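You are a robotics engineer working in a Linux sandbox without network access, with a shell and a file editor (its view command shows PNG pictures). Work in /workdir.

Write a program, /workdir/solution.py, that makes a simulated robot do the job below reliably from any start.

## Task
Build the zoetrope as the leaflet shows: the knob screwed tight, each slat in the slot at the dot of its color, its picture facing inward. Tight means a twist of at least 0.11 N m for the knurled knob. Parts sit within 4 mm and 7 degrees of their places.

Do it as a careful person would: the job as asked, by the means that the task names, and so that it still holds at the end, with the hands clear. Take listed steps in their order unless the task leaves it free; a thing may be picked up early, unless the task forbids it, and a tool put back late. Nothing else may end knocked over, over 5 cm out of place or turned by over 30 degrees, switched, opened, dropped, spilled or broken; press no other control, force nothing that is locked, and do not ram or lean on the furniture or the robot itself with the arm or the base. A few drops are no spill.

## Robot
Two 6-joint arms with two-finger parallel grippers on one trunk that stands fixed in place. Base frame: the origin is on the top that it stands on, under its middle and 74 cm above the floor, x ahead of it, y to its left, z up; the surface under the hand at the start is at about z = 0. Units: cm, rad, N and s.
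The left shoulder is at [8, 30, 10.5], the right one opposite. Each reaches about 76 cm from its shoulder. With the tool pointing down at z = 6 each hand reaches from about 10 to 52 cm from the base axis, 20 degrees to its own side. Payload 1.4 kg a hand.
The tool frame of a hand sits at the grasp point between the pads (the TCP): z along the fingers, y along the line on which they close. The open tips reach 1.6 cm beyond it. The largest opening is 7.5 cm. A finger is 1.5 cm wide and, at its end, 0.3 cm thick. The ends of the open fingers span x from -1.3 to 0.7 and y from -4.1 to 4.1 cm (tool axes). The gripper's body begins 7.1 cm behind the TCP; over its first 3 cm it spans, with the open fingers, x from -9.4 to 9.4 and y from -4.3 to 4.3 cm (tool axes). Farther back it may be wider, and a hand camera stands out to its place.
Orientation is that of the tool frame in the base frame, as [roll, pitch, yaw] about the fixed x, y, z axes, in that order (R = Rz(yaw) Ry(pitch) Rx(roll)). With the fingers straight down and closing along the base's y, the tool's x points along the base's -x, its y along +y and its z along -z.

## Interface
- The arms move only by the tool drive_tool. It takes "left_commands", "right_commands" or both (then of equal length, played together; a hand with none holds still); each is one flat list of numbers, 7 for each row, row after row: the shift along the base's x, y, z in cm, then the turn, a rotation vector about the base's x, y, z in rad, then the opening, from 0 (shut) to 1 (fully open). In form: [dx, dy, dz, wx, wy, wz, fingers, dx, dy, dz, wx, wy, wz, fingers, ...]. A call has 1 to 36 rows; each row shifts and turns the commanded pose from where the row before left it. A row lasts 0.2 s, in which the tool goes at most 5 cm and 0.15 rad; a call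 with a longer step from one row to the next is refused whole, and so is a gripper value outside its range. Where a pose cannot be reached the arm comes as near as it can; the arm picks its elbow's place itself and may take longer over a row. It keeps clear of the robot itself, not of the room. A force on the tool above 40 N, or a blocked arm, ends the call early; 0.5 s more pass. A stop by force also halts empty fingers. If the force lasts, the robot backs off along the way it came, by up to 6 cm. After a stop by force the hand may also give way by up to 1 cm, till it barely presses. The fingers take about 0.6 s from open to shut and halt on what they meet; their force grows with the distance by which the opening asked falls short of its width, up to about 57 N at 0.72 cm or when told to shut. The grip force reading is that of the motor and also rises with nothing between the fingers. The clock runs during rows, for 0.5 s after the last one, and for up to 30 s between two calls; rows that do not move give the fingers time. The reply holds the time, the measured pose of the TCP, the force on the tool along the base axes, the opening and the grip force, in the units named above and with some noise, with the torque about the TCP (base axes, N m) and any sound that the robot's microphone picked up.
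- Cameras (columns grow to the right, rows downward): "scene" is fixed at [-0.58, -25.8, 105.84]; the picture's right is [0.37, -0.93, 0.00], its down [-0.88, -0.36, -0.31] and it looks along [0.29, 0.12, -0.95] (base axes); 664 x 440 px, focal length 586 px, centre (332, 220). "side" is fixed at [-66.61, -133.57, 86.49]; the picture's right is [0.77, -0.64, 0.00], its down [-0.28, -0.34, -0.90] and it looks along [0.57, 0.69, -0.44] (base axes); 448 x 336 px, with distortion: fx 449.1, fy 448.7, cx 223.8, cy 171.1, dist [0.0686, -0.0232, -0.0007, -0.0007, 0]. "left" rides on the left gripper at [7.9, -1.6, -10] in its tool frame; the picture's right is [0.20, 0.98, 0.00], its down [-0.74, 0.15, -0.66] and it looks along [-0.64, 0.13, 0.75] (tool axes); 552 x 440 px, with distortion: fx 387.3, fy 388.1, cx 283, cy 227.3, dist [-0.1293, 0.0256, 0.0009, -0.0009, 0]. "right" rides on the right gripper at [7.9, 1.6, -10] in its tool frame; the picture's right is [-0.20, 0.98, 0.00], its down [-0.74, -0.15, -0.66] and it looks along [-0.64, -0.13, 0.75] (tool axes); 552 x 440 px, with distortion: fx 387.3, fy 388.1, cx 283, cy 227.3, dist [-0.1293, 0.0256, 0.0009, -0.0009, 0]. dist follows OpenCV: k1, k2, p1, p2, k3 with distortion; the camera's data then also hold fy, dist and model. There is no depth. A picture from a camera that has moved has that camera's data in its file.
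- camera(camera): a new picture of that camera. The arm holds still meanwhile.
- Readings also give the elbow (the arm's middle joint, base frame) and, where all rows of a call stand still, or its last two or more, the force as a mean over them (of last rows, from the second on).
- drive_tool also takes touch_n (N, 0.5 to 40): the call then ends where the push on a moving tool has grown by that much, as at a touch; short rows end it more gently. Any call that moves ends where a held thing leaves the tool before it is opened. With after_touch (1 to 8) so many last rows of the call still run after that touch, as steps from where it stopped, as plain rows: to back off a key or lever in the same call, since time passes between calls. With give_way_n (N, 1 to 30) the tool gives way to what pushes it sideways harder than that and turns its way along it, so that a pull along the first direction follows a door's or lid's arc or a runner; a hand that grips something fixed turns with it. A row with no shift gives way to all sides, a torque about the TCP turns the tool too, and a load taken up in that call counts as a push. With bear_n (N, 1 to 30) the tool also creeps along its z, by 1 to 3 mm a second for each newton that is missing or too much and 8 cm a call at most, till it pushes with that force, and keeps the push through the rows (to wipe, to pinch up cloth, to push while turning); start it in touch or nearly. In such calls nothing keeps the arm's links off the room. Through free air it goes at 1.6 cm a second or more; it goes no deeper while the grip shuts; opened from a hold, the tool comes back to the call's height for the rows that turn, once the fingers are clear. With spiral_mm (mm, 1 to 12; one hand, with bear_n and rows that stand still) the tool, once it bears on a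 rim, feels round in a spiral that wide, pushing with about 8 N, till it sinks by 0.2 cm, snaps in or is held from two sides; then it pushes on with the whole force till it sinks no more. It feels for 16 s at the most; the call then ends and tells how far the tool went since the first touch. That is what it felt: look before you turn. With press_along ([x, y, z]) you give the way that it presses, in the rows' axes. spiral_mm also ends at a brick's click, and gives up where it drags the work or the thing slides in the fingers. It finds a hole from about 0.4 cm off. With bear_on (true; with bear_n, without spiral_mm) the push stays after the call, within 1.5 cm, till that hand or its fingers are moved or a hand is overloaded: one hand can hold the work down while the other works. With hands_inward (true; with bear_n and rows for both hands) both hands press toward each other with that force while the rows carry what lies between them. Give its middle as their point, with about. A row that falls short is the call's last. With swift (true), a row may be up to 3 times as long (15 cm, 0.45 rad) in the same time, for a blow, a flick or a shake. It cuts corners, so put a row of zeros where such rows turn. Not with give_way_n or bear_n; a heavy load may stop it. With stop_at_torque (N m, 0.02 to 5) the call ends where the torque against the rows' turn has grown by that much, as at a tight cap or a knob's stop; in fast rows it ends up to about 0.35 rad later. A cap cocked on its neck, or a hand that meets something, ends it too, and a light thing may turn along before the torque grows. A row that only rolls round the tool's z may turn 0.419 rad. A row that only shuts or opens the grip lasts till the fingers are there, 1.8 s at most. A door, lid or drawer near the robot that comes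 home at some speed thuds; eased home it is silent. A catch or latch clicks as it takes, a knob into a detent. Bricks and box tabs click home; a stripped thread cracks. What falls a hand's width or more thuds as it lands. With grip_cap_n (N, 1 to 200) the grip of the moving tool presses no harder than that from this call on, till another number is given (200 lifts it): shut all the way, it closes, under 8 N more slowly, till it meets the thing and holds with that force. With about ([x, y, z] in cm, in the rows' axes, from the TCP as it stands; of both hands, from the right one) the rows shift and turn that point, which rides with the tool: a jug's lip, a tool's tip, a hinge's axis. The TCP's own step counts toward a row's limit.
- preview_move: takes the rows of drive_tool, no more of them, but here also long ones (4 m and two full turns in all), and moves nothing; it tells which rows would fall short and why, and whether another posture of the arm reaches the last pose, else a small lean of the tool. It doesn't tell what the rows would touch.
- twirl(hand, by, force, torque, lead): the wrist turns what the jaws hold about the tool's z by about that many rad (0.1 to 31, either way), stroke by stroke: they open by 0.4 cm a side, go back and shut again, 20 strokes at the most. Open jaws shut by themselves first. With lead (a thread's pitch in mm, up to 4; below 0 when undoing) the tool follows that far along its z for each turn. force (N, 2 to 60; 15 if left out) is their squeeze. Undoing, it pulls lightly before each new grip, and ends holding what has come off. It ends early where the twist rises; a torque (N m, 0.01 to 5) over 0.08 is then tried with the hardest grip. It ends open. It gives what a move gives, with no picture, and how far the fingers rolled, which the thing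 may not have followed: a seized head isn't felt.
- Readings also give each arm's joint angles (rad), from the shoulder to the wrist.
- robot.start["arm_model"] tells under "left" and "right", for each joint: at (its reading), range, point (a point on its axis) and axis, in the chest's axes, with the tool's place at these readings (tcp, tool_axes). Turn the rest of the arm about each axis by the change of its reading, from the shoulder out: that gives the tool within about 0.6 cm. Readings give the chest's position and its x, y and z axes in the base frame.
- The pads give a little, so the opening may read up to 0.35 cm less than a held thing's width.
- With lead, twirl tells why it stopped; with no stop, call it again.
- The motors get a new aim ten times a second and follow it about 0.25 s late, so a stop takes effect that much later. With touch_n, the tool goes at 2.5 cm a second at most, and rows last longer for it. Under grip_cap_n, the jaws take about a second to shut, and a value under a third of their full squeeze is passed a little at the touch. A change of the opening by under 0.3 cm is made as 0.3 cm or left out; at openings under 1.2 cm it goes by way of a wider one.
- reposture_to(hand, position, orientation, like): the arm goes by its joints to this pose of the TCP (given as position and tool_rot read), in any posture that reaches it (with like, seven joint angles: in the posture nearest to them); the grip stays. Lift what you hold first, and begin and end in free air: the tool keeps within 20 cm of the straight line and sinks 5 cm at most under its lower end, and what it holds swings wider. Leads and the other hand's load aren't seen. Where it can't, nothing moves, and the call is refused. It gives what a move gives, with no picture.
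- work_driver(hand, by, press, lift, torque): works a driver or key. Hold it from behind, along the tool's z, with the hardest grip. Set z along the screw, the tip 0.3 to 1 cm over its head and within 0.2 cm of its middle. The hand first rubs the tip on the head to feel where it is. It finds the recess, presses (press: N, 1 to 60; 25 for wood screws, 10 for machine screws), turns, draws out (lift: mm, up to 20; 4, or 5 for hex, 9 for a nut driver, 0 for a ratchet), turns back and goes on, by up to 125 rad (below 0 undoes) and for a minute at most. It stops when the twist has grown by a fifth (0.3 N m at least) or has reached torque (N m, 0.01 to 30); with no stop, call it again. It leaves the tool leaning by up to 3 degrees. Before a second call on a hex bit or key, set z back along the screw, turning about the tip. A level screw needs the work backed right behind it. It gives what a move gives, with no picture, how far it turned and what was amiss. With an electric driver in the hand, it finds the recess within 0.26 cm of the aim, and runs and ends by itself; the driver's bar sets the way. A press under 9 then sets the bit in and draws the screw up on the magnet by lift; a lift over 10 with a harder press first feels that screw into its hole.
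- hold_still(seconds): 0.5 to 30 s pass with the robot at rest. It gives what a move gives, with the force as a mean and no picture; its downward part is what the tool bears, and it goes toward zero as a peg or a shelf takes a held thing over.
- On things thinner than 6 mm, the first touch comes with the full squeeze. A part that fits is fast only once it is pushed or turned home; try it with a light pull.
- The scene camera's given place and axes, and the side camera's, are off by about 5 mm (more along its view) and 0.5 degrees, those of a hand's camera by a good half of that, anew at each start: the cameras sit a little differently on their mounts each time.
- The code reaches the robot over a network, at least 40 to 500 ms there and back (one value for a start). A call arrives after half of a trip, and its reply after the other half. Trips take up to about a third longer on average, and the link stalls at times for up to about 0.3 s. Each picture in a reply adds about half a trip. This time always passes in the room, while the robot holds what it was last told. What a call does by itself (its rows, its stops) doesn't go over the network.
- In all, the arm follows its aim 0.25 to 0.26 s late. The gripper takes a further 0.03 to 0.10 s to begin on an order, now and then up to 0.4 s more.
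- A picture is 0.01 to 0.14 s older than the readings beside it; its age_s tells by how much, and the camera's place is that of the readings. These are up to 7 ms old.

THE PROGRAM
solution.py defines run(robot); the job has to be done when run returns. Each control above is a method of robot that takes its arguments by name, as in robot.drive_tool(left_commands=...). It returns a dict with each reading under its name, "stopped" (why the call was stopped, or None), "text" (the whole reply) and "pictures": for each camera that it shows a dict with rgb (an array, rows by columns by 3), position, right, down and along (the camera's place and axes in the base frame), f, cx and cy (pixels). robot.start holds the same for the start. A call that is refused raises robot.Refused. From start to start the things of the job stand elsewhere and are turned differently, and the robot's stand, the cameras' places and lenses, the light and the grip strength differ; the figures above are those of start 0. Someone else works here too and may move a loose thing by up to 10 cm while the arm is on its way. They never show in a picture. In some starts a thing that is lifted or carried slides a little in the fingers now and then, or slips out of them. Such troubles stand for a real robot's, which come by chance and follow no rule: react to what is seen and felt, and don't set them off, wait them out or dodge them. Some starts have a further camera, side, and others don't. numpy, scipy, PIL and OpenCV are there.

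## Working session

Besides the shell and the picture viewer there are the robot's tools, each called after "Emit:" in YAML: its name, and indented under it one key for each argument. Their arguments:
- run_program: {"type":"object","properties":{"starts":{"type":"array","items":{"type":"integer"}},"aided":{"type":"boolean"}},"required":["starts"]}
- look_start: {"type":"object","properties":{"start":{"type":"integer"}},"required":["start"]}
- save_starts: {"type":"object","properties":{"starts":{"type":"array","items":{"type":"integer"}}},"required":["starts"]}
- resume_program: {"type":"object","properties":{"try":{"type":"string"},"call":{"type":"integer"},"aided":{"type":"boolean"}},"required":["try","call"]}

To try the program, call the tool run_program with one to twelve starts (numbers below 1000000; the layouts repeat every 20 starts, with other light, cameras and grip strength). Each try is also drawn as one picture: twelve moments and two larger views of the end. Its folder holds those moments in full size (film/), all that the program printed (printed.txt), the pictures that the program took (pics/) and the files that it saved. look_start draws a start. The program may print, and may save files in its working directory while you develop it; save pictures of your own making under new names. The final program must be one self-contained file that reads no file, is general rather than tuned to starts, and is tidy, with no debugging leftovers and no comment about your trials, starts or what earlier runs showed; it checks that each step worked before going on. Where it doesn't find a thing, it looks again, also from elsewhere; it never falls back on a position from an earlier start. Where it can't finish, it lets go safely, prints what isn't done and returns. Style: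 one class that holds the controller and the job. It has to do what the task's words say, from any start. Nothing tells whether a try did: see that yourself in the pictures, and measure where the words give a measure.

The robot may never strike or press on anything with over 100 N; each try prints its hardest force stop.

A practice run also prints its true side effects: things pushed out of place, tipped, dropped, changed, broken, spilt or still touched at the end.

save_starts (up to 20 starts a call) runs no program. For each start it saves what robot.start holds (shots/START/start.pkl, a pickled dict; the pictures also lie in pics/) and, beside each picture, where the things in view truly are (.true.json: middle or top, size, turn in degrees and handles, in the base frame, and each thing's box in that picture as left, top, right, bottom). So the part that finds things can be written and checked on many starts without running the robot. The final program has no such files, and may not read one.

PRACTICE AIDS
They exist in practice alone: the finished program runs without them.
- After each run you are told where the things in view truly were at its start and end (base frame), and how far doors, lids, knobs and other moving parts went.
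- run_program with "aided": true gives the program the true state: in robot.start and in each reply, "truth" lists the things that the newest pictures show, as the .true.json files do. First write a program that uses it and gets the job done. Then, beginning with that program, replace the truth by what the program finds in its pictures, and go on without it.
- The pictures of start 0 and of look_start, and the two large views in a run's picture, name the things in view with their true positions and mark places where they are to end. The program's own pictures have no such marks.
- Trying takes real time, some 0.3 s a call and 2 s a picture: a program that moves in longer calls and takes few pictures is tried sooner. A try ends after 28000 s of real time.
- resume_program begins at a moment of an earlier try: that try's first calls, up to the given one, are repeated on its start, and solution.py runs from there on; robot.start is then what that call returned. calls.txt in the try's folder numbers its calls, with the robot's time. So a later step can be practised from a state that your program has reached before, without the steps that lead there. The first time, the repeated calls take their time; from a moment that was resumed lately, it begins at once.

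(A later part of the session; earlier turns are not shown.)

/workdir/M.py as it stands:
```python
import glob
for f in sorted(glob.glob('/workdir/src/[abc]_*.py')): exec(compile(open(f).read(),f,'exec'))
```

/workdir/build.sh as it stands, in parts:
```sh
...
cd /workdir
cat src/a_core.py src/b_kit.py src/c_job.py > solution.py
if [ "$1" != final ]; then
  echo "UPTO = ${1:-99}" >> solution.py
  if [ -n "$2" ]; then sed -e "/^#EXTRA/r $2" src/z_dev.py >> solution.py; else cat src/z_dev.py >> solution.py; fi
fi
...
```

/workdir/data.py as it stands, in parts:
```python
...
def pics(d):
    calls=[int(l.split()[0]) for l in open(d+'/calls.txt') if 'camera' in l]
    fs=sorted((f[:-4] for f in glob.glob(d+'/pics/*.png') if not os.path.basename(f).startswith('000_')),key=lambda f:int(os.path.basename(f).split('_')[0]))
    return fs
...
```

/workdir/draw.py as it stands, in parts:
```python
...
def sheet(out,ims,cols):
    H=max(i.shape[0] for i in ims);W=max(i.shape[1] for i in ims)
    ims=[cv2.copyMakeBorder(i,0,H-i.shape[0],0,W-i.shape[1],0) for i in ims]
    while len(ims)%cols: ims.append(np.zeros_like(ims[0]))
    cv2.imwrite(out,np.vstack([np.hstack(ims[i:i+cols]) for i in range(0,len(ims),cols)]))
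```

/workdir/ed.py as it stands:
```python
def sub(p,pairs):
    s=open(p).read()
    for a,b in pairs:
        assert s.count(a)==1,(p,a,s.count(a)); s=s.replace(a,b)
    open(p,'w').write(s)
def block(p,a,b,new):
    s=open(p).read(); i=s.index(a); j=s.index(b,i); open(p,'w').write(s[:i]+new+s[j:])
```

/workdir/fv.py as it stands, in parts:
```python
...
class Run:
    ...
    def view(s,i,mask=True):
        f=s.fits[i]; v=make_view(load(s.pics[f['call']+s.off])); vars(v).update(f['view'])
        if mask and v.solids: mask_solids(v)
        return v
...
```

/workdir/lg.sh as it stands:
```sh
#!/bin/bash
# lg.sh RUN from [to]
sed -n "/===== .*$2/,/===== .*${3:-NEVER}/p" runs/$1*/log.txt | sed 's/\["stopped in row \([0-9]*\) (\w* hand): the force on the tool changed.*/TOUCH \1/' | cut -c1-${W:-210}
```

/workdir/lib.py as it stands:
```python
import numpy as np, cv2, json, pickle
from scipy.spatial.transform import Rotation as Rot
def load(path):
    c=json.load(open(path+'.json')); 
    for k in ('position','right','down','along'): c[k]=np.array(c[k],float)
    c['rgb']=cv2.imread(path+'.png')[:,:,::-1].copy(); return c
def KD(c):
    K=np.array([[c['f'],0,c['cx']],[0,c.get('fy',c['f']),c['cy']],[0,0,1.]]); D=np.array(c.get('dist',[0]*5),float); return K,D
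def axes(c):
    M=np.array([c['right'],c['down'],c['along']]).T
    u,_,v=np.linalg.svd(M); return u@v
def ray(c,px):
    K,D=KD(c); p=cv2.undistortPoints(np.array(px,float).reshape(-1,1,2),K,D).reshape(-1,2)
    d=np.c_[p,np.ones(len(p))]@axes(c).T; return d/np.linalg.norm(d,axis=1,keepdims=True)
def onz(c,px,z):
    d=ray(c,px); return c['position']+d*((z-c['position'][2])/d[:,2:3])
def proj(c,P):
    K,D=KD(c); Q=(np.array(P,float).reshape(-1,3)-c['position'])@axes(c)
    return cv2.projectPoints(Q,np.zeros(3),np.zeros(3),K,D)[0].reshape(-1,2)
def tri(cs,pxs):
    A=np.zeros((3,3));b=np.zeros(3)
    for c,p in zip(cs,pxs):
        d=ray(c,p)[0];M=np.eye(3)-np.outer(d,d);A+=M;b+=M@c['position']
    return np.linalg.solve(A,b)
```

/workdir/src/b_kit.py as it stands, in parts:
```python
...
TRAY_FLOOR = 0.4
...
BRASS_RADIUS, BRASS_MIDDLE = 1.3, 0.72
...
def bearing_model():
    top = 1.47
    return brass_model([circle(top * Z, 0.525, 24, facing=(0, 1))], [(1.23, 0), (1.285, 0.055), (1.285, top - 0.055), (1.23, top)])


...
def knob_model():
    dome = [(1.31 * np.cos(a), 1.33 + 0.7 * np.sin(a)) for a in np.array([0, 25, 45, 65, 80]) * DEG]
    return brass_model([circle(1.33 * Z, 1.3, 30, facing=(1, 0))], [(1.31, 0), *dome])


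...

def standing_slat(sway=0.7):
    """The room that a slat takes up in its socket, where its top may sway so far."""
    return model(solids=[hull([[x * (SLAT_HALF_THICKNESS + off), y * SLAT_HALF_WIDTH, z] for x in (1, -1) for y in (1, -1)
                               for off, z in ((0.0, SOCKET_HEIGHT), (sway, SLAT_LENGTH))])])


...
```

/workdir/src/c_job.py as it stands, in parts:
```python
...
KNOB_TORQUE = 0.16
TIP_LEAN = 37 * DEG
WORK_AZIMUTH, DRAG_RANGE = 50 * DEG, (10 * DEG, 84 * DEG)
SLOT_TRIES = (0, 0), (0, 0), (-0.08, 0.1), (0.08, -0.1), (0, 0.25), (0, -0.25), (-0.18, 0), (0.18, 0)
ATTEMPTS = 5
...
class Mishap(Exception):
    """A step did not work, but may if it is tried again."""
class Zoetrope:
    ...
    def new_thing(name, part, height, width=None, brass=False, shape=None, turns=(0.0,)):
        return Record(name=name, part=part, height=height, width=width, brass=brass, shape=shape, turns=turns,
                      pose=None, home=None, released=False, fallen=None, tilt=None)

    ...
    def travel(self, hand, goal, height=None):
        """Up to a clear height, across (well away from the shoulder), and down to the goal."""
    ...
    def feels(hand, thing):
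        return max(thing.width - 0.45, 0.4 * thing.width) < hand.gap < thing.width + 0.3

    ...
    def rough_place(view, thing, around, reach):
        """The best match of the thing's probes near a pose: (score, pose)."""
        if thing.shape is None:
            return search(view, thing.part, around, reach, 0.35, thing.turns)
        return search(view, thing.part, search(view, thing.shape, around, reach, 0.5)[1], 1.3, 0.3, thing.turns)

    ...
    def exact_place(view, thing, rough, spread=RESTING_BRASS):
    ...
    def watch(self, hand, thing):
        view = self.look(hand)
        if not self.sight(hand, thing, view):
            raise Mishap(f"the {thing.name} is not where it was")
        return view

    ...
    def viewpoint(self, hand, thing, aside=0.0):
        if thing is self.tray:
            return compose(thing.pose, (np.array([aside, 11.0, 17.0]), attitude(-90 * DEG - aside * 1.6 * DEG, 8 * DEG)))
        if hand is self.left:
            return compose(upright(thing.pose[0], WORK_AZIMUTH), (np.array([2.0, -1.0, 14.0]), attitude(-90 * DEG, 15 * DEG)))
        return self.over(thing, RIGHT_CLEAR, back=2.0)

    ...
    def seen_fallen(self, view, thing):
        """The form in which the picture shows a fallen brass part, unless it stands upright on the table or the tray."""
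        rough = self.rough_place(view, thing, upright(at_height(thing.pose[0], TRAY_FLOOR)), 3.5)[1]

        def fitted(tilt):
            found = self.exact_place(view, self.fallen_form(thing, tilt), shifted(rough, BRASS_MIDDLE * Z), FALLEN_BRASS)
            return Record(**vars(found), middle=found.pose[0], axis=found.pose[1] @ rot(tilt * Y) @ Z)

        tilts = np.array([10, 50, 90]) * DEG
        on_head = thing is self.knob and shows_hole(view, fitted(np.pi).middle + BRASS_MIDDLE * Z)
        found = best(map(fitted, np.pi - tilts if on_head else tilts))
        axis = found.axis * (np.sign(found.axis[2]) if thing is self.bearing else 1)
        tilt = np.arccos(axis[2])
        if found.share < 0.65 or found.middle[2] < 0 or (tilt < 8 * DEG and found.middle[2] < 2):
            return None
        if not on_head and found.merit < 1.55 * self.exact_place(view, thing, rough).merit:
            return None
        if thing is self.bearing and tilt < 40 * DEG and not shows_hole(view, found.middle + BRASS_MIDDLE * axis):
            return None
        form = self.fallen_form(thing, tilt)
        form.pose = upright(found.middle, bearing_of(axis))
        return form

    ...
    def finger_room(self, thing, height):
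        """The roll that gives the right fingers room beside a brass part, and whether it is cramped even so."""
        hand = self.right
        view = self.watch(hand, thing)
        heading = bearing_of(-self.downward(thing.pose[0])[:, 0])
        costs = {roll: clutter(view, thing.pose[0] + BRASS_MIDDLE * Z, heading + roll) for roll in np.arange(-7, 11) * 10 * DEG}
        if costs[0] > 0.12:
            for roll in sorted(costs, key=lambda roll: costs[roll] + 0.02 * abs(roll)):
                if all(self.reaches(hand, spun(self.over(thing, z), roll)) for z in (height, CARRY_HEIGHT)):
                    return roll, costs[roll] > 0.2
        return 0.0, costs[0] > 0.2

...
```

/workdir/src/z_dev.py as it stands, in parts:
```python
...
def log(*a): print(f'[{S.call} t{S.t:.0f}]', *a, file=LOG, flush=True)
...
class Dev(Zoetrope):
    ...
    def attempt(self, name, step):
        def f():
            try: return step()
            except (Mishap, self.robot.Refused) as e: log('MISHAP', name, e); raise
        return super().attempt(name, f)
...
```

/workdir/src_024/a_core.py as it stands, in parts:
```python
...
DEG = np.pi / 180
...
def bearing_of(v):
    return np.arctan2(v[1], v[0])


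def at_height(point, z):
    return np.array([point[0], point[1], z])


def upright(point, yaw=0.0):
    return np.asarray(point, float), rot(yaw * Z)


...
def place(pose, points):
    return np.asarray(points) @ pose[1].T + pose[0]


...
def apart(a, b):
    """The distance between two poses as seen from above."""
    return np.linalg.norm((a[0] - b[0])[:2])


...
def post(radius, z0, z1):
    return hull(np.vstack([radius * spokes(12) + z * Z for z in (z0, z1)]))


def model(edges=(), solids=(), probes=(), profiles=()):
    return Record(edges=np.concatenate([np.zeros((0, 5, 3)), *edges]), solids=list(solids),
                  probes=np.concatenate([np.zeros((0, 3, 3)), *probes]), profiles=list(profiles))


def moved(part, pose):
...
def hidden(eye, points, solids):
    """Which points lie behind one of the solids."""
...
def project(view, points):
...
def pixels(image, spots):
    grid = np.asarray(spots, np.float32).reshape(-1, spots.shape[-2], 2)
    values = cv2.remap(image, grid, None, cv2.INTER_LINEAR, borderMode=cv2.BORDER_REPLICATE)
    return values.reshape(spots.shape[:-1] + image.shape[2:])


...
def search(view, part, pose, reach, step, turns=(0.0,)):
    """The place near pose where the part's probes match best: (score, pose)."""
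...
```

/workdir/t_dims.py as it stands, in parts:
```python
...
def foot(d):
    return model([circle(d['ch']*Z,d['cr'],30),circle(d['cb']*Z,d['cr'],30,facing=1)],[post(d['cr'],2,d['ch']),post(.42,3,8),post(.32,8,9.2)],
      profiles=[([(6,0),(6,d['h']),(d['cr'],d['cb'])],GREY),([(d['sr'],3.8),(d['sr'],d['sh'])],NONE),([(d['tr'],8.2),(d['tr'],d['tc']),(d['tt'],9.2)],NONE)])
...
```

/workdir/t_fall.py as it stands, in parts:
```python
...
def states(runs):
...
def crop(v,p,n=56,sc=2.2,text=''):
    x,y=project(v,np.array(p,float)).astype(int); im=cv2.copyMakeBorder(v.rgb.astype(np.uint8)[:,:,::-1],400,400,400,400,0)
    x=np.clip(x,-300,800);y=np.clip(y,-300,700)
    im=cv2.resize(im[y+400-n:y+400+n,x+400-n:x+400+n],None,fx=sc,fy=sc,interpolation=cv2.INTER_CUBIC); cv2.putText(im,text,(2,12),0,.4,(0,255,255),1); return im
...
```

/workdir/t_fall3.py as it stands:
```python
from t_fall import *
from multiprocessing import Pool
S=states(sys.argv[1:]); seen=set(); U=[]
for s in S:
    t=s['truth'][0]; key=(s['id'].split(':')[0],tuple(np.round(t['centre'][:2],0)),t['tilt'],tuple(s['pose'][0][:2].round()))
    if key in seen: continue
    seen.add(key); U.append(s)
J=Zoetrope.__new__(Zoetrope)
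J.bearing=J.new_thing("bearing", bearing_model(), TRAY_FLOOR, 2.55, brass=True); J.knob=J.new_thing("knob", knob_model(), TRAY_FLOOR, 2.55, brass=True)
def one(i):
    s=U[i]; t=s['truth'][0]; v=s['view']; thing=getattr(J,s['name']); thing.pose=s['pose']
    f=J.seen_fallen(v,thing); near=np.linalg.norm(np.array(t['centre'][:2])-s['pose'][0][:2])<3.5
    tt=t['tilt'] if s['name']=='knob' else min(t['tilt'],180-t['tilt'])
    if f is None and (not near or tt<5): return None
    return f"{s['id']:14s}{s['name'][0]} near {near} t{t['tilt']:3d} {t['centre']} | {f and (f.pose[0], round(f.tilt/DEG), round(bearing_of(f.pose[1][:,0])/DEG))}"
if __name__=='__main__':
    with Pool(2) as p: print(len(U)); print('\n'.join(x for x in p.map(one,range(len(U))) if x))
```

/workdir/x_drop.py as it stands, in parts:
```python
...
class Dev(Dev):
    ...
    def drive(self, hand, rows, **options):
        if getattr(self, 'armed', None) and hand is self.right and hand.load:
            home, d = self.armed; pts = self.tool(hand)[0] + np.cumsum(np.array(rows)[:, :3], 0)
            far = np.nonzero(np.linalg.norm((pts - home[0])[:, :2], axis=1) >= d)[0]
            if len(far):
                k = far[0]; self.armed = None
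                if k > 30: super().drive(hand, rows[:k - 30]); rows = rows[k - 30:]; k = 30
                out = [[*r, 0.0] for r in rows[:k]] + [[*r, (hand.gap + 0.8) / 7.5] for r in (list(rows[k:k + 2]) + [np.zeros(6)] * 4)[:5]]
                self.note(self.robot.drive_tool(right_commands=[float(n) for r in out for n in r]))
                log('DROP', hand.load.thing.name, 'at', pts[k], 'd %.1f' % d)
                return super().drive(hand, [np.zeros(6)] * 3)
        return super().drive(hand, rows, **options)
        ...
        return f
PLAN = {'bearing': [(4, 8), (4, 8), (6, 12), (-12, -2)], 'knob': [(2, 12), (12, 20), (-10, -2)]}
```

```bash
cd /workdir && cat > pv.py <<'E'
"""pv.py scale cols RUN:call,call ..."""
from fv import *
ims=[]
for a in sys.argv[3:]:
    r,cs=a.split(':'); R=Run(r)
    for c in cs.split(','):
        im=cv2.resize(cv2.imread(R.pics[int(c)]+'.png'),None,fx=float(sys.argv[1]),fy=float(sys.argv[1]),interpolation=cv2.INTER_AREA); cv2.putText(im,f'{r[4:]}:{c}',(4,14),0,.5,(0,255,255),1); ims.append(im)
sheet('v/a.png',ims,int(sys.argv[2]))
E
W=165 ./lg.sh 028_start1004 bearing | sed -n '/^\[190/,/^\[204/p' | cut -c1-165; W=165 ./lg.sh 028_start65 bearing | sed -n '/^\[156/,/^\[160/p' | cut -c1-165;  W=165 ./lg.sh 028_start150 bearing | sed -n '/^\[130/,/^\[138/p' | cut -c1-165; W=165 ./lg.sh 028_start150 knob | tail -12 | cut -c1-165
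```

```text
[190 t282] STATE 190 bearing None [([21.4, -26.4, 0.7], 138.0, 0)]
[190 t282]   sight 1006 bearing True 0.94 63 [ 21.4  -26.24  -0.02] yaw 0.0 err [-1.6 -0.5  0. ] -0.09 tool [ 20.11 -25.45  13.1 ] dbt 0.015 
[191 t282]   sight 1008 bearing True 0.94 63 [ 21.46 -26.29  -0.19] yaw 0.0 err [-1.6 -0.5  0. ] -0.09 tool [ 20.11 -25.45  13.1 ] dbt 0.015 
[193 t282]   ROOM bearing -70 False
[194 t288]  r home_in<pick<mount 13 d [ 1.35 -0.84 -8.3 ] p [21.37, -26.4, 4.94] F [-0.6, -0.2, -0.1] o 4.69 {'touch_n': 15}  
[195 t288]   sight 1010 bearing True 0.91 61 [ 21.3  -25.94  -0.01] yaw 0.0 err [-1.7 -0.4  0. ] -0.09 tool [ 21.33 -26.17   4.79] dbt 0.026 
[196 t291]  r home_in<pick<mount 2 d [-0.04  0.23 -2.79] p [21.36, -26.16, 2.05] F [0.6, -0.2, 0.5] o 4.69 {'touch_n': 12}  
[197 t291]   sight 1012 bearing True 0.93 62 [ 21.23 -25.92   0.02] yaw 0.0 err [-1.7 -0.4  0. ] -0.09 tool [ 21.34 -25.98   1.95] dbt 0.027 
[198 t292]  r home_in<pick<mount 1 d [-0.1   0.06  0.05] p [21.29, -26.17, 2.05] F [-0.9, 0.9, -0.1] o 4.69 {'touch_n': 12}  
[199 t292]   sight 1014 bearing True 0.94 63 [ 21.25 -26.02   0.  ] yaw 0.0 err [-1.7 -0.4  0. ] -0.09 tool [ 21.25 -26.01   1.92] dbt 0.027 
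[200 t294]  r fingers<grasp<take 3 d [0. 0. 0.] p [21.3, -26.16, 2.1] F [-0.9, -0.1, -0.1] o 2.48   
[201 t296]  r rise<mount<mount_bearing 2 d [0.   0.   4.19] p [21.24, -26.17, 6.31] F [0.8, -0.4, -1.4] o 2.48   
[202 t296]   load 1016 pic 202 bearing p [ 21.19 -25.98   4.27] d [ 0.03 -0.14  0.08] [-0.4 -0.1 -0. ] share 0.86 55
[203 t298]  r travel<mount<mount_bearing 25 d [-0.92 18.8   6.73] p [21.31, -25.93, 14.18] F [-0.4, 0.0, 0.0] o 0.0  ['stopped in row 5 (right hand): the held thing 
[203 t298] MISHAP mounting the bearing the bearing slipped out of the right hand
[204 t299]  r fingers<release<f 3 d [0. 0. 0.] p [21.34, -25.94, 14.17] F [0.2, 0.5, 0.0] o 1.8 {'grip_cap_n': 200}  
[156 t190] STATE 156 bearing None [([21.7, -19.3, 0.7], 117.0, 0)]
[156 t190]   sight 990 bearing True 0.93 62 [ 21.48 -19.09   0.17] yaw 0.0 err [-1.2 -1.4 -0. ] -0.13 tool [ 19.79 -19.72  13.18] dbt 0.014 
[157 t190]   sight 992 bearing True 0.94 63 [ 21.53 -19.09   0.05] yaw 0.0 err [-1.2 -1.4 -0. ] -0.13 tool [ 19.79 -19.72  13.18] dbt 0.014 
[157 t190]   ROOM bearing 0 False
[158 t195]  r home_in<pick<mount 4 d [ 1.74  0.63 -8.38] p [21.49, -19.14, 4.87] F [1.1, 0.1, 1.3] o 4.7 {'touch_n': 15}  
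[159 t195]   sight 994 bearing True 0.93 62 [ 21.44 -19.03  -0.  ] yaw 0.0 err [-1.2 -0.6  0. ] -0.01 tool [ 21.45 -19.12   4.83] dbt 0.019 
[160 t197]  r home_in<pick<mount 2 d [-0.01  0.09 -2.83] p [21.41, -19.1, 3.18] F [-0.2, -0.3, 0.5] o 4.7 {'touch_n': 12} TOUCH 2
[130 t195] STATE 130 bearing (array([ 23.47, -29.56,   1.43]), 21, -83) [([23.8, -28.6, 1.5], 129.0, 23)]
[133 t203]  r travel<set_upright<pick 24 d [ 1.09 -0.62 -2.69] p [23.64, -29.77, 10.16] F [0.7, -0.1, -0.4] o 4.7   
[134 t206]  r set_upright<pick<mount 2 d [-0.15  0.02 -4.94] p [23.31, -29.74, 5.33] F [-0.5, 0.1, -1.1] o 4.7 {'touch_n': 15}  
[135 t206]   sight 701 bearing True 0.82 55 [ 23.75 -28.67   1.65] yaw -98.7 err [2.8 0.7 0.1] 0.23 tool [ 23.24 -29.61   5.58] dbt 0.034 
[136 t209]  r set_upright<pick<mount 8 d [ 0.53  0.74 -2.89] p [23.89, -29.03, 2.9] F [0.2, -0.3, 0.8] o 4.7 {'touch_n': 8} TOUCH 8
[137 t211]  r fingers<grasp<set_upright 3 d [0. 0. 0.] p [23.96, -28.96, 2.92] F [0.3, -0.4, 0.0] o 2.4   
[138 t212]  r travel<set_upright<pick 15 d [ 0.94 -6.02  1.  ] p [24.03, -30.16, 7.8] F [0.0, 0.9, -0.2] o 0.0  ['stopped in row 6 (right hand): the held thing left 
[563 t867]   sight 4328 disc True 0.97 377 [20.27 -7.18  5.49] yaw 75.1 err [-0.1  2.9 -0. ] 0.16 tool [20.27 -7.19 12.25] dbt 0.005 
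[564 t870]  r travel<confirm<find 7 d [  0.21 -10.61   0.79] p [20.53, -17.57, 12.7] F [0.7, 0.6, 0.0] o 4.7   
[565 t870] STATE 565 knob None [([22.1, -17.8, 1.1], 146.0, 0)]
[565 t870]   sight 4429 knob True 0.89 50 [ 22.42 -17.74  -0.38] yaw 0.1 err [-0.1  2.8 -0. ] 0.12 tool [ 20.52 -17.58  12.84] dbt 0.017 
[566 t870]   sight 4431 knob True 0.91 51 [ 22.41 -17.74  -0.37] yaw 0.1 err [-0.1  2.8 -0. ] 0.12 tool [ 20.52 -17.58  12.84] dbt 0.017 
[568 t870]   ROOM knob -70 False
[569 t877]  r home_in<pick<mount 13 d [ 1.89 -0.16 -8.04] p [22.2, -17.91, 4.88] F [1.6, 1.2, -0.3] o 4.7 {'touch_n': 15}  
[570 t877]   sight 4433 knob False 0.23 13 [ 22.41 -17.74  -0.37] yaw 0.1 err [ 0.6  3.2 -0. ] 0.11 tool [ 22.03 -17.98   4.94] dbt 0.012 RE
[570 t877] MISHAP mounting the knob the knob is not where it was
[571 t879]  r rise<release<f 4 d [0.   0.   8.06] p [22.22, -18.09, 12.87] F [-1.0, -0.1, -0.2] o 4.7   
[572 t880]  l travel<park<f 1 d [-0.08 -0.15 -0.  ] p [30.05, 46.03, 19.12] F [0.7, 0.8, 0.6] o 7.49   
[573 t884]  r travel<park<f 16 d [  7.77 -27.91   5.89] p [29.86, -46.07, 18.89] F [-1.2, 1.6, -1.5] o 4.7   
```

```bash
cd /workdir && W=165 ./lg.sh 028_start1004 bearing | sed -n '/^\[214/,/^\[242/p' | grep -v "r travel\|r rise" | cut -c1-150 | head -36; python3 pv.py 0.58 5 028_start1004:214,215,219,232,236,238 028_start65:157,159 028_start150:130,135,150,155,566,570 028_start43:69
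```

```text
[214 t314] STATE 214 bearing None [([25.6, -27.9, 0.7], -15.0, 180)]
[214 t314]   sight 1133 bearing True 0.96 64 [ 25.59 -27.52   0.03] yaw 0.0 err [-1.6 -0.5  0. ] -0.09 tool [ 19.31 -25.25  12.92] dbt 0.014 RE
[215 t314]   sight 1135 bearing True 0.96 64 [ 25.6  -27.53   0.01] yaw 0.0 err [-1.6 -0.5  0. ] -0.09 tool [ 19.31 -25.25  12.92] dbt 0.014 
[217 t314]   ROOM bearing 40 False
[218 t321]  r home_in<pick<mount 6 d [ 6.29 -2.28 -8.12] p [25.74, -27.51, 4.96] F [-1.1, -0.5, 0.7] o 4.69 {'touch_n': 15}  
[219 t321]   sight 1137 bearing True 0.94 63 [ 25.54 -27.91  -0.17] yaw 0.0 err [-1.6 -0.3  0. ] -0.11 tool [ 25.72 -27.6    4.8 ] dbt 0.029 
[220 t323]  r home_in<pick<mount 2 d [-0.18 -0.31 -2.8 ] p [25.48, -27.8, 2.74] F [-0.1, 0.3, 0.3] o 4.69 {'touch_n': 12} TOUCH 2
[220 t323] MISHAP mounting the bearing the right hand was stopped: stopped in row 2 (right hand): the force on the tool changed by as much as was aske
[221 t325] ===== mounting the bearing
[223 t329]   sight 1149 disc True 0.97 446 [ 32.14 -43.13   0.97] yaw -9.8 err [-0.5  0.9  0. ] -0.00 tool [ 31.05 -41.17  13.1 ] dbt 0.006 
[225 t334]   sits bearing False [20.3  -7.23  3.54] seat 3.5 share 0.21
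[227 t335]   sight 1164 foot True 0.90 181 [20.12 -7.09  0.  ] yaw 0.0 err [-1.6 -0.8 -0. ] -0.10 tool [18.54 -7.94 12.99] dbt 0.005 
[228 t337]  r home_in<mount<mount_bearing 1 d [ 1.57  0.85 -0.79] p [19.98, -7.23, 12.27] F [-1.5, -2.4, -0.1] o 4.69   
[229 t337]   sight 1175 foot True 0.94 177 [20.25 -7.17  0.  ] yaw 0.0 err [-1.8 -0.7 -0. ] -0.08 tool [20.01 -7.29 12.13] dbt 0.005 
[231 t341] STATE 231 bearing None [([25.6, -27.9, 0.7], -15.0, 180)]
[231 t341]   sight 1252 bearing True 0.99 66 [ 25.63 -27.73  -0.15] yaw 0.0 err [-1.6 -0.5  0. ] -0.09 tool [ 23.65 -26.95  13.15] dbt 0.021 
[232 t341]   sight 1254 bearing True 0.99 66 [ 25.63 -27.73  -0.15] yaw 0.0 err [-1.6 -0.5  0. ] -0.09 tool [ 23.65 -26.95  13.15] dbt 0.021 
[234 t341]   ROOM bearing 30 False
[235 t347]  r home_in<pick<mount 6 d [ 1.97 -0.78 -8.35] p [25.72, -27.77, 4.97] F [-0.4, -0.2, 0.5] o 4.69 {'touch_n': 15}  
[236 t347]   sight 1256 bearing True 0.96 64 [ 25.5  -27.8   -0.18] yaw 0.0 err [-1.6 -0.3  0. ] -0.11 tool [ 25.67 -27.8    4.78] dbt 0.027 
[237 t349]  r home_in<pick<mount 2 d [-0.17 -0.   -2.78] p [25.59, -27.61, 2.22] F [-0.1, -0.4, 0.9] o 4.69 {'touch_n': 12}  
[238 t349]   sight 1258 bearing True 0.97 65 [ 25.5  -27.78  -0.19] yaw 0.0 err [-1.6 -0.3  0. ] -0.11 tool [ 25.58 -27.65   2.09] dbt 0.028 
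[239 t351]  r home_in<pick<mount 1 d [-0.08 -0.13 -0.09] p [25.45, -27.76, 2.07] F [1.6, 0.5, 0.9] o 4.69 {'touch_n': 12}  
[240 t351]   sight 1260 bearing True 1.00 67 [ 25.49 -27.9   -0.17] yaw 0.0 err [-1.6 -0.3  0. ] -0.11 tool [ 25.46 -27.79   1.92] dbt 0.028 
[241 t358]  r fingers<grasp<take 3 d [0. 0. 0.] p [25.24, -27.72, 2.08] F [-0.4, -1.1, 0.6] o 2.7   Traceback (most recent call last):
  File "/workdir/pv.py", line 7, in <module>
    im=cv2.resize(cv2.imread(R.pics[int(c)]+'.png'),None,fx=float(sys.argv[1]),fy=float(sys.argv[1]),interpolation=cv2.INTER_AREA); cv2.putText(im,f'{r[4:]}:{c}',(4,14),0,.5,(0,255,255),1); ims.append(im)
                             ~~~~~~^^^^^^^^
KeyError: 155
```

```bash
cd /workdir && python3 pv.py 0.58 5 028_start1004:214,232,236,240 028_start65:157,159 028_start150:130,135,150,156,566,570 028_start43:69 028_start65:79,103 && echo ok
```

```text
ok
```

View /workdir/v/a.png

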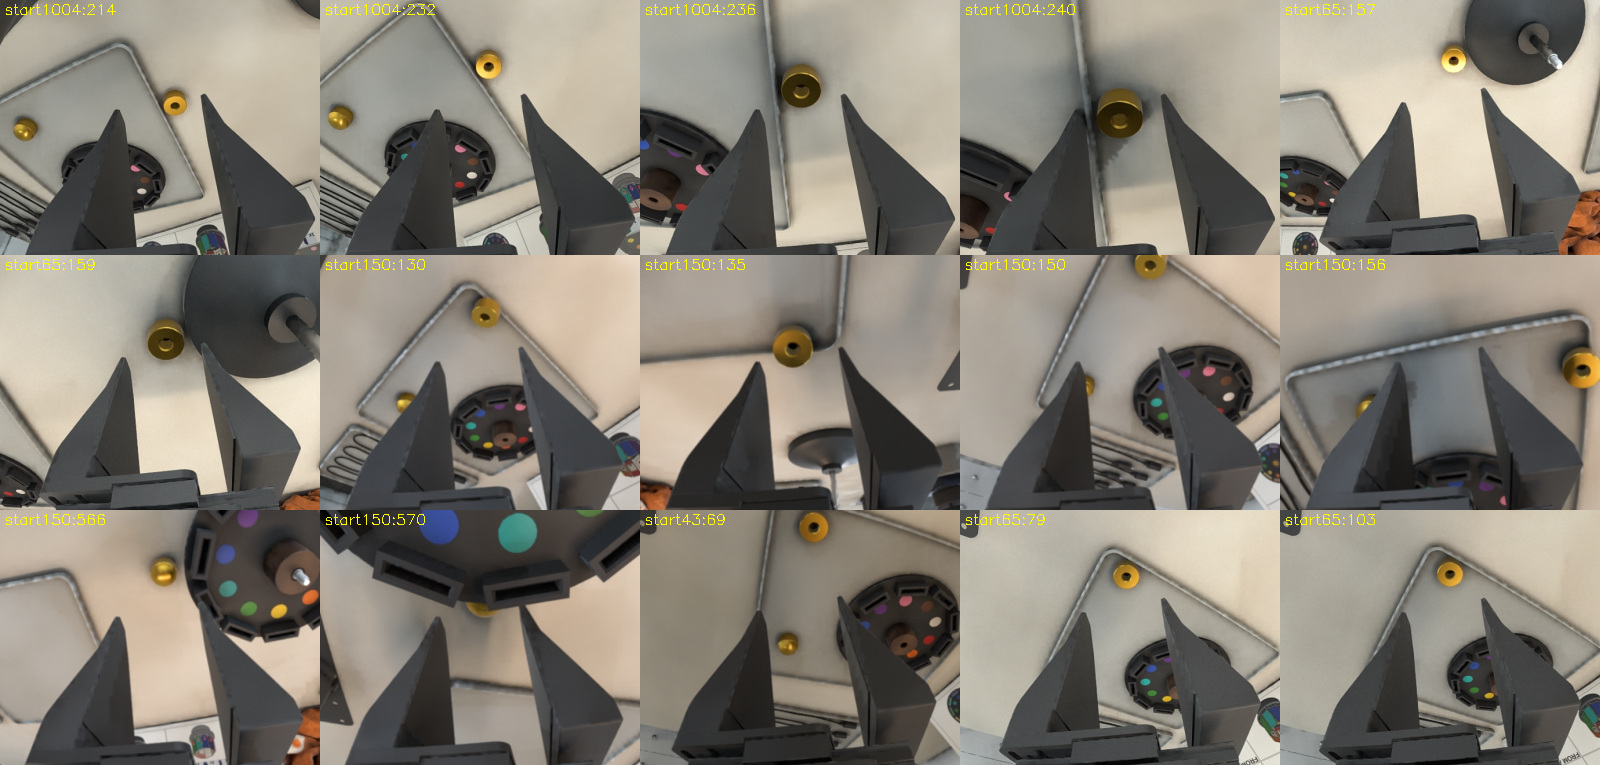

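```bash
cd /workdir && python3 - <<'E'
import glob,re,collections,numpy as np
G=collections.defaultdict(list)
for f in glob.glob('runs/02[0-8]*/log.txt'):
    step=''; hold=None
    for l in open(f):
        if '=====' in l: step=l.split('=====')[1].split()
        m=re.search(r'\] +([lr]) (\S+).* o ([\d.]+)',l)
        if not m: continue
        if 'grasp' in m.group(2): hold=(m.group(1),step[-1]+('*' if 'upright' in m.group(2) else '')); G[hold[1],'grasp'].append(float(m.group(3)))
        elif 'release' in m.group(2) or 'fingers' in m.group(2): hold=None
        elif hold and m.group(1)==hold[0]: G[hold[1],'held'].append(float(m.group(3)))
for k,v in sorted(G.items()):
    v=np.array([x for x in v if x>0.1]); print(k,len(v),np.percentile(v,[0,2,50,98,100]).round(2))
E
cat > t_clut.py <<'E'
from t_fall import *
S=states(['025','028'])
J=Zoetrope.__new__(Zoetrope)
J.bearing=J.new_thing("bearing", bearing_model(), TRAY_FLOOR, 2.55, brass=True); J.knob=J.new_thing("knob", knob_model(), TRAY_FLOOR, 2.55, brass=True)
def clutter(view, middle, heading):
    room = np.array([[x, side * y, 0] for x in np.linspace(-2.1, 2.1, 15) for y in np.linspace(1.2, 3.2, 11) for side in (1, -1)])
    pose = upright(middle, heading)
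    solids = view.solids + moved(model(solids=[post(1.7, -1.2, 1.2)]), pose).solids
    room = room[~hidden(view.eye, place(pose, room), solids)]
    before, after = (pixels(view.tone, project(view, place(pose, room + step * Y))).mean(1) for step in (-0.1, 0.1))
    return np.clip(np.abs(after - before) / 0.1 - 0.5, 0, 1).mean()
ims=[];seen=set()
for s in S:
    t=s['truth'][0]; v=s['view']; thing=getattr(J,s['name']); key=(s['id'].split(':')[0][4:],tuple(np.round(np.array(t['centre'][:2])/2,0)),t['tilt'])
    if key in seen or t['tilt'] not in (0,180) or np.linalg.norm(np.array(t['centre'][:2])-s['pose'][0][:2])>3.5: continue
    seen.add(key)
    rough=J.rough_place(v,thing,upright(at_height(s['pose'][0],TRAY_FLOOR)),3.5)[1]
    m=J.exact_place(v,thing,rough).pose[0]+BRASS_MIDDLE*Z
    h0=bearing_of(m-[8,-30,0])-35*DEG; hs=h0+np.arange(-90,90,15)*DEG
    c=np.array([clutter(v,m,h) for h in hs]); print(s['id'].ljust(13),(c*100).astype(int))
    im=v.rgb.copy(); 
    for h,col in ((h0,(255,0,0)),(hs[c.argmin()],(0,255,0))):
        for sd in (1,-1): cv2.polylines(im,[project(v,place(upright(m,h),[[-.7,sd*1.3,0],[.7,sd*1.3,0],[.7,sd*2.8,0],[-.7,sd*2.8,0]])).astype(np.int32)],True,col,1)
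    ims.append(crop(Record(**{**vars(v),'rgb':im}),m,75,1.1,s['id'][2:]+' %d/%d'%(c[6]*100,c.min()*100)))
sheet('v/a.png',ims,8)
E
python3 t_clut.py > /dev/null && echo ok
```

```text
('bearing', 'grasp') 63 [0.76 0.76 2.47 2.5  2.7 ]
('bearing', 'held') 237 [0.76 0.76 2.47 3.27 3.3 ]
('bearing*', 'grasp') 32 [2.38 2.38 2.44 2.5  2.5 ]
('bearing*', 'held') 58 [2.38 2.38 2.44 2.5  2.5 ]
('cameras*', 'grasp') 11 [2.37 2.37 2.42 2.5  2.5 ]
('cameras*', 'held') 22 [2.37 2.37 2.42 2.5  2.5 ]
('disc', 'grasp') 51 [0.76 0.76 3.28 3.35 3.37]
('disc', 'held') 181 [0.76 0.76 3.22 3.33 3.44]
('foot', 'grasp') 31 [0.74 0.74 0.76 0.78 0.78]
('foot', 'held') 93 [0.74 0.74 0.76 0.78 0.78]
('knob', 'grasp') 39 [2.37 2.37 2.48 2.5  2.5 ]
('knob', 'held') 177 [2.37 2.38 2.48 3.25 3.29]
('knob*', 'grasp') 6 [2.37 2.37 2.4  2.5  2.5 ]
('knob*', 'held') 12 [2.35 2.35 2.38 2.5  2.5 ]
('slat', 'grasp') 294 [0.29 0.29 0.31 0.32 0.32]
('slat', 'held') 1807 [0.29 0.29 0.31 0.32 0.39]
ok
```

View /workdir/v/a.png

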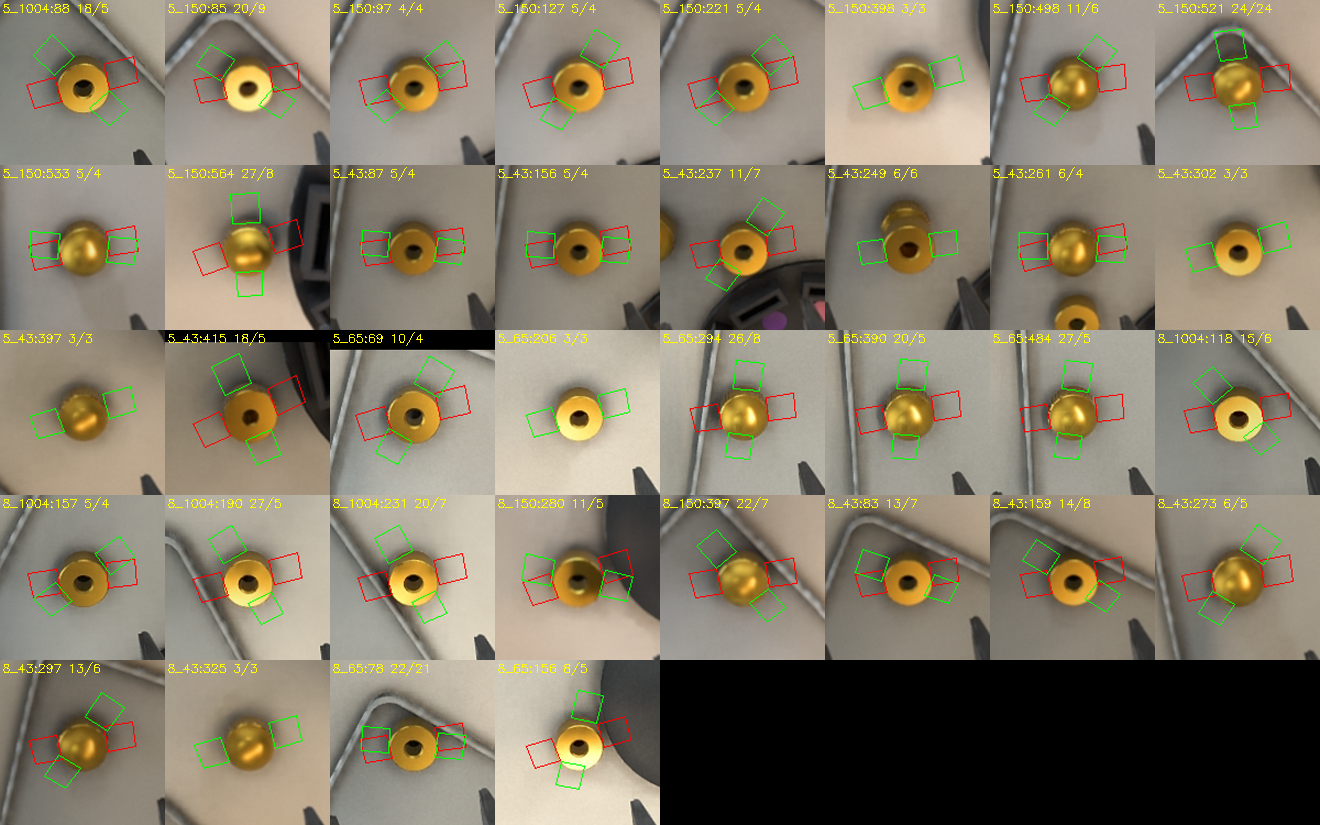

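```bash
cd /workdir && python3 - <<'E'
from ed import *
block('src/b_kit.py','def clutter(','def standing_slat(','''def clutter(view, middle, heading):
    """How much of the fingers' way to a brass part is crossed by edges or taken up by something dark."""
    room = np.array([[x, side * y, 0] for x in np.linspace(-2.1, 2.1, 15) for y in np.linspace(1.2, 3.2, 11) for side in (1, -1)])
    pose = upright(middle, heading)
    room = room[~hidden(view.eye, place(pose, room), moved(model(solids=[post(1.7, -1.2, 1.2)]), pose).solids)]
    before, after = (pixels(view.tone, project(view, place(pose, room + step * Y))).mean(1) for step in (-0.1, 0.1))
    edges = np.clip(np.abs(after - before) / 0.1 - 0.5, 0, 1)
    return np.maximum(edges, (after < np.percentile(after, 75) - 0.6) & (np.abs(room[:, 0]) < 1)).mean()


''')
sub('src/c_job.py',[
('''        view = self.watch(hand, thing)
        heading = bearing_of(-self''','''        self.travel(hand, self.viewpoint(hand, thing))
        view = self.watch(hand, thing)
        heading = bearing_of(-self'''),
("for roll in np.arange(-7, 11) * 10 * DEG}","for roll in np.arange(-8, 11) * 10 * DEG}"),
("if costs[0] > 0.12:","if costs[0] > 0.09:"),
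("return roll, costs[roll] > 0.2","return roll, costs[roll] > CRAMPED"),
("return 0.0, costs[0] > 0.2","return 0.0, costs[0] > CRAMPED"),
("TIP_LEAN = 37 * DEG\n","TIP_LEAN = 37 * DEG\nCRAMPED = 0.16\n"),
("        if found.share < 0.65 or found.middle[2] < 0 or (tilt < 8 * DEG and found.middle[2] < 2):",
 "        if found.share < 0.65 or found.count < 30 or found.middle[2] < 0 or (tilt < 8 * DEG and found.middle[2] < 2):"),
("< hand.gap < thing.width + 0.3","< hand.gap < thing.width + (0.05 if thing.brass else 0.3)"),
])
s=open('t_clut.py').read(); i=s.index('def clutter'); j=s.index('ims=[];'); open('t_clut.py','w').write(s[:i]+s[j:])
E
python3 t_clut.py | tail -36; python3 t_fall3.py 025 028
```

```text
025_1004:88   [10  7  5  6 10 13 18 24 30 25 19 15]
025_150:85    [19 14 10  9 13 17 20 25 30 31 30 24]
025_150:97    [6 7 6 6 6 5 4 4 4 5 5 5]
025_150:127   [6 6 6 6 6 5 5 5 4 4 4 5]
025_150:221   [5 6 6 6 6 5 5 5 4 4 4 5]
025_150:398   [5 5 5 4 4 3 3 3 5 6 5 5]
025_150:498   [ 7  9 12 13 14 12 11 10  7  6  6  7]
025_150:521   [30 31 31 27 25 25 25 30 30 33 33 33]
025_150:533   [6 6 6 6 6 4 5 5 4 4 4 5]
025_150:564   [ 9 13 19 25 30 31 32 27 24 15  9  8]
025_43:87     [6 6 6 6 5 4 5 5 5 5 5 6]
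025_43:156    [5 6 6 6 5 4 5 5 5 5 5 5]
025_43:237    [31 35 37 32 19 13 11 14  8  9 18 26]
025_43:249    [22 20 17 13  7  8  6  6  8 12 16 20]
025_43:261    [17 16 12  9  6  4  6  6  7 10 16 16]
025_43:302    [6 5 5 4 4 3 3 4 4 4 5 5]
025_43:397    [6 5 5 4 4 3 3 4 4 5 5 6]
025_43:415    [ 6  6  8 11 16 19 22 21 19 15 11  7]
025_65:69     [ 6  9 11 13 13 11 10  7  5  4  6  5]
025_65:206    [5 5 5 4 4 3 3 3 4 5 6 5]
025_65:294    [12 17 21 26 28 27 26 22 15 13  9  8]
025_65:390    [ 5  8 12 15 19 21 20 16 12  7  5  5]
025_65:484    [ 6 12 15 20 24 28 27 22 16 13  9  5]
028_1004:118  [13  9  6  6  8 11 15 22 26 24 20 16]
028_1004:157  [5 7 7 5 5 5 5 5 4 5 5 5]
028_1004:190  [ 7  5  7 15 20 26 29 31 30 23 17 11]
028_1004:231  [10  7 12 16 18 21 21 20 20 20 15 11]
028_150:280   [10  9  7 10 14 24 29 30 27 19 12  7]
028_150:397   [14 11  7  9  9 15 22 27 27 29 27 19]
028_43:83     [26 19 13 10  7  9 13 18 24 31 33 30]
028_43:159    [21 15 12  8  8 10 14 19 25 27 26 25]
028_43:273    [5 5 5 6 7 5 6 7 6 5 5 5]
028_43:297    [ 8 11 13 15 17 16 13 10  7  6  6  6]
028_43:325    [5 5 5 5 4 4 3 4 4 5 5 5]
028_65:78     [27 26 25 24 24 21 22 24 28 26 26 26]
028_65:156    [10 10  7 12 18 23 27 29 28 21 14  8]
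118
025_43:75     b near True t 22 [24.5, -33.2, 1.5] | (array([ 24.69, -33.18,   1.39]), 22, -83)
025_43:132    b near True t 24 [24.4, -33.1, 1.5] | (array([ 24.54, -33.05,   1.43]), 24, -83)
025_43:219    b near True t 20 [24.4, -33.3, 1.5] | (array([ 24.49, -33.28,   1.43]), 21, -83)
025_43:249    b near True t180 [25.4, -38.8, 3.2] | (array([ 25.55, -38.8 ,   3.07]), 1, 44)
025_43:415    k near True t180 [21.3, -22.1, 1.1] | (array([ 21.31, -21.95,   1.34]), 177, 15)
025_43:453    k near True t 88 [25.2, -39.5, 1.6] | (array([ 25.27, -39.22,   1.53]), 89, -85)
025_65:420    k near True t 90 [17.0, -34.3, 1.2] | (array([ 17.19, -34.5 ,   1.  ]), 90, -15)
025_65:436    k near True t 88 [16.1, -33.7, 1.2] | (array([ 16.32, -33.77,   1.18]), 79, -12)
025_65:472    k near True t 88 [15.3, -31.8, 1.2] | (array([ 15.39, -32.04,   0.98]), 99, 12)
028_1004:144  b near True t 19 [22.7, -30.5, 1.5] | (array([ 22.72, -30.39,   1.44]), 18, -103)
028_1004:278  b near True t171 [25.6, -28.1, 1.6] | None
028_1004:293  b near True t171 [25.6, -28.1, 1.6] | None
028_1004:312  b near True t171 [25.6, -28.1, 1.6] | None
028_1004:318  b near True t171 [25.6, -28.1, 1.6] | None
028_1004:360  b near True t171 [25.6, -28.1, 1.6] | None
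028_150:130   b near True t 23 [23.8, -28.6, 1.5] | (array([ 23.47, -29.56,   1.43]), 21, -83)
028_150:150   b near False t 24 [24.1, -28.5, 1.5] | (array([ 21.24, -38.58,   1.22]), 88, -2)
028_150:205   b near True t 24 [24.1, -28.5, 1.5] | (array([ 23.81, -29.4 ,   1.49]), 23, -86)
028_150:240   b near False t  0 [22.6, -15.5, 0.7] | (array([ 21.16, -38.78,   1.35]), 88, -2)
028_43:133    b near True t 22 [24.2, -33.2, 1.5] | (array([ 24.34, -33.16,   1.48]), 22, -86)
```

```bash
cd /workdir && cat > t_x.py <<'E'
from t_fall import *
S=states(['025','028'])
J=Zoetrope.__new__(Zoetrope)
J.bearing=J.new_thing("bearing", bearing_model(), TRAY_FLOOR, 2.55, brass=True); J.knob=J.new_thing("knob", knob_model(), TRAY_FLOOR, 2.55, brass=True)
a=[]
for s in S:
    t=s['truth'][0]; v=s['view']; thing=getattr(J,s['name'])
    sc,r=J.rough_place(v,thing,upright(at_height(s['pose'][0],TRAY_FLOOR)),3.5)
    near=np.linalg.norm(np.array(t['centre'][:2])-r[0][:2])<1.6
    if near: a.append(sc)
    if s['id'] in ('028_150:150','028_150:240') or (near and 5<t['tilt']<170): print(s['id'],t['tilt'],'%.2f'%sc,r[0])
print(np.sort(a)[:12])
E
python3 t_x.py
```

```text
025_43:75 22 0.73 [ 24.71 -33.7    0.4 ]
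025_43:132 24 0.75 [ 24.71 -33.35   0.4 ]
025_43:219 20 0.75 [ 24.71 -33.7    0.4 ]
025_43:453 88 0.70 [ 24.95 -39.58   0.4 ]
025_65:420 90 0.50 [ 17.28 -34.4    0.4 ]
025_65:436 88 0.52 [ 16.58 -33.35   0.4 ]
025_65:453 88 0.50 [ 16.35 -33.69   0.4 ]
025_65:472 88 0.59 [ 15.47 -31.95   0.4 ]
028_1004:144 19 0.68 [ 22.89 -30.79   0.4 ]
028_150:130 23 0.74 [ 23.64 -29.86   0.4 ]
028_150:150 24 0.00 [ 21.26 -38.62   0.4 ]
028_150:205 24 0.74 [ 24.  -29.8   0.4]
028_150:240 0 0.00 [ 21.26 -38.96   0.4 ]
028_43:133 22 0.73 [ 24.61 -33.43   0.4 ]
[0.12 0.21 0.24 0.34 0.35 0.37 0.37 0.38 0.38 0.4  0.42 0.45]
```

```bash
cd /workdir && python3 - <<'E'
from ed import *
sub('src/c_job.py',[('''        rough = self.rough_place(view, thing, upright(at_height(thing.pose[0], TRAY_FLOOR)), 3.5)[1]

        def fitted''','''        score, rough = self.rough_place(view, thing, upright(at_height(thing.pose[0], TRAY_FLOOR)), 3.5)
        if score < 0.3:
            return None

        def fitted'''),
("found.share < 0.65 or found.count < 30 or found.middle","found.share < 0.65 or found.middle")])
sub('x_drop.py',[("PLAN = {'bearing': [(4, 8), (4, 8), (6, 12), (-12, -2)], 'knob': [(2, 12), (12, 20), (-10, -2)]}","PLAN = {'bearing': [(5, 9), (7, 12), (8, 14), (-14, -3)], 'disc': [(4, 10), (8, 14)], 'knob': [(8, 22)]}"),
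("            if len(far):\n","            if len(far) and pts[far[0]][2] > 5.5:\n"),
("np.linalg.norm((pts - home[0])[:, :2], axis=1) >= d","np.linalg.norm((pts - self.foot.pose[0])[:, :2], axis=1) <= apart(home, self.foot.pose) - d")])
sub('src/z_dev.py',[("            except (Mishap, self.robot.Refused) as e: log('MISHAP', name, e); raise","            except (Mishap, self.robot.Refused) as e: log('MISHAP', name, e); raise Mishap(str(e)[:60])")])
E
./build.sh 6 x_drop.py
```

```text
(no output)
```

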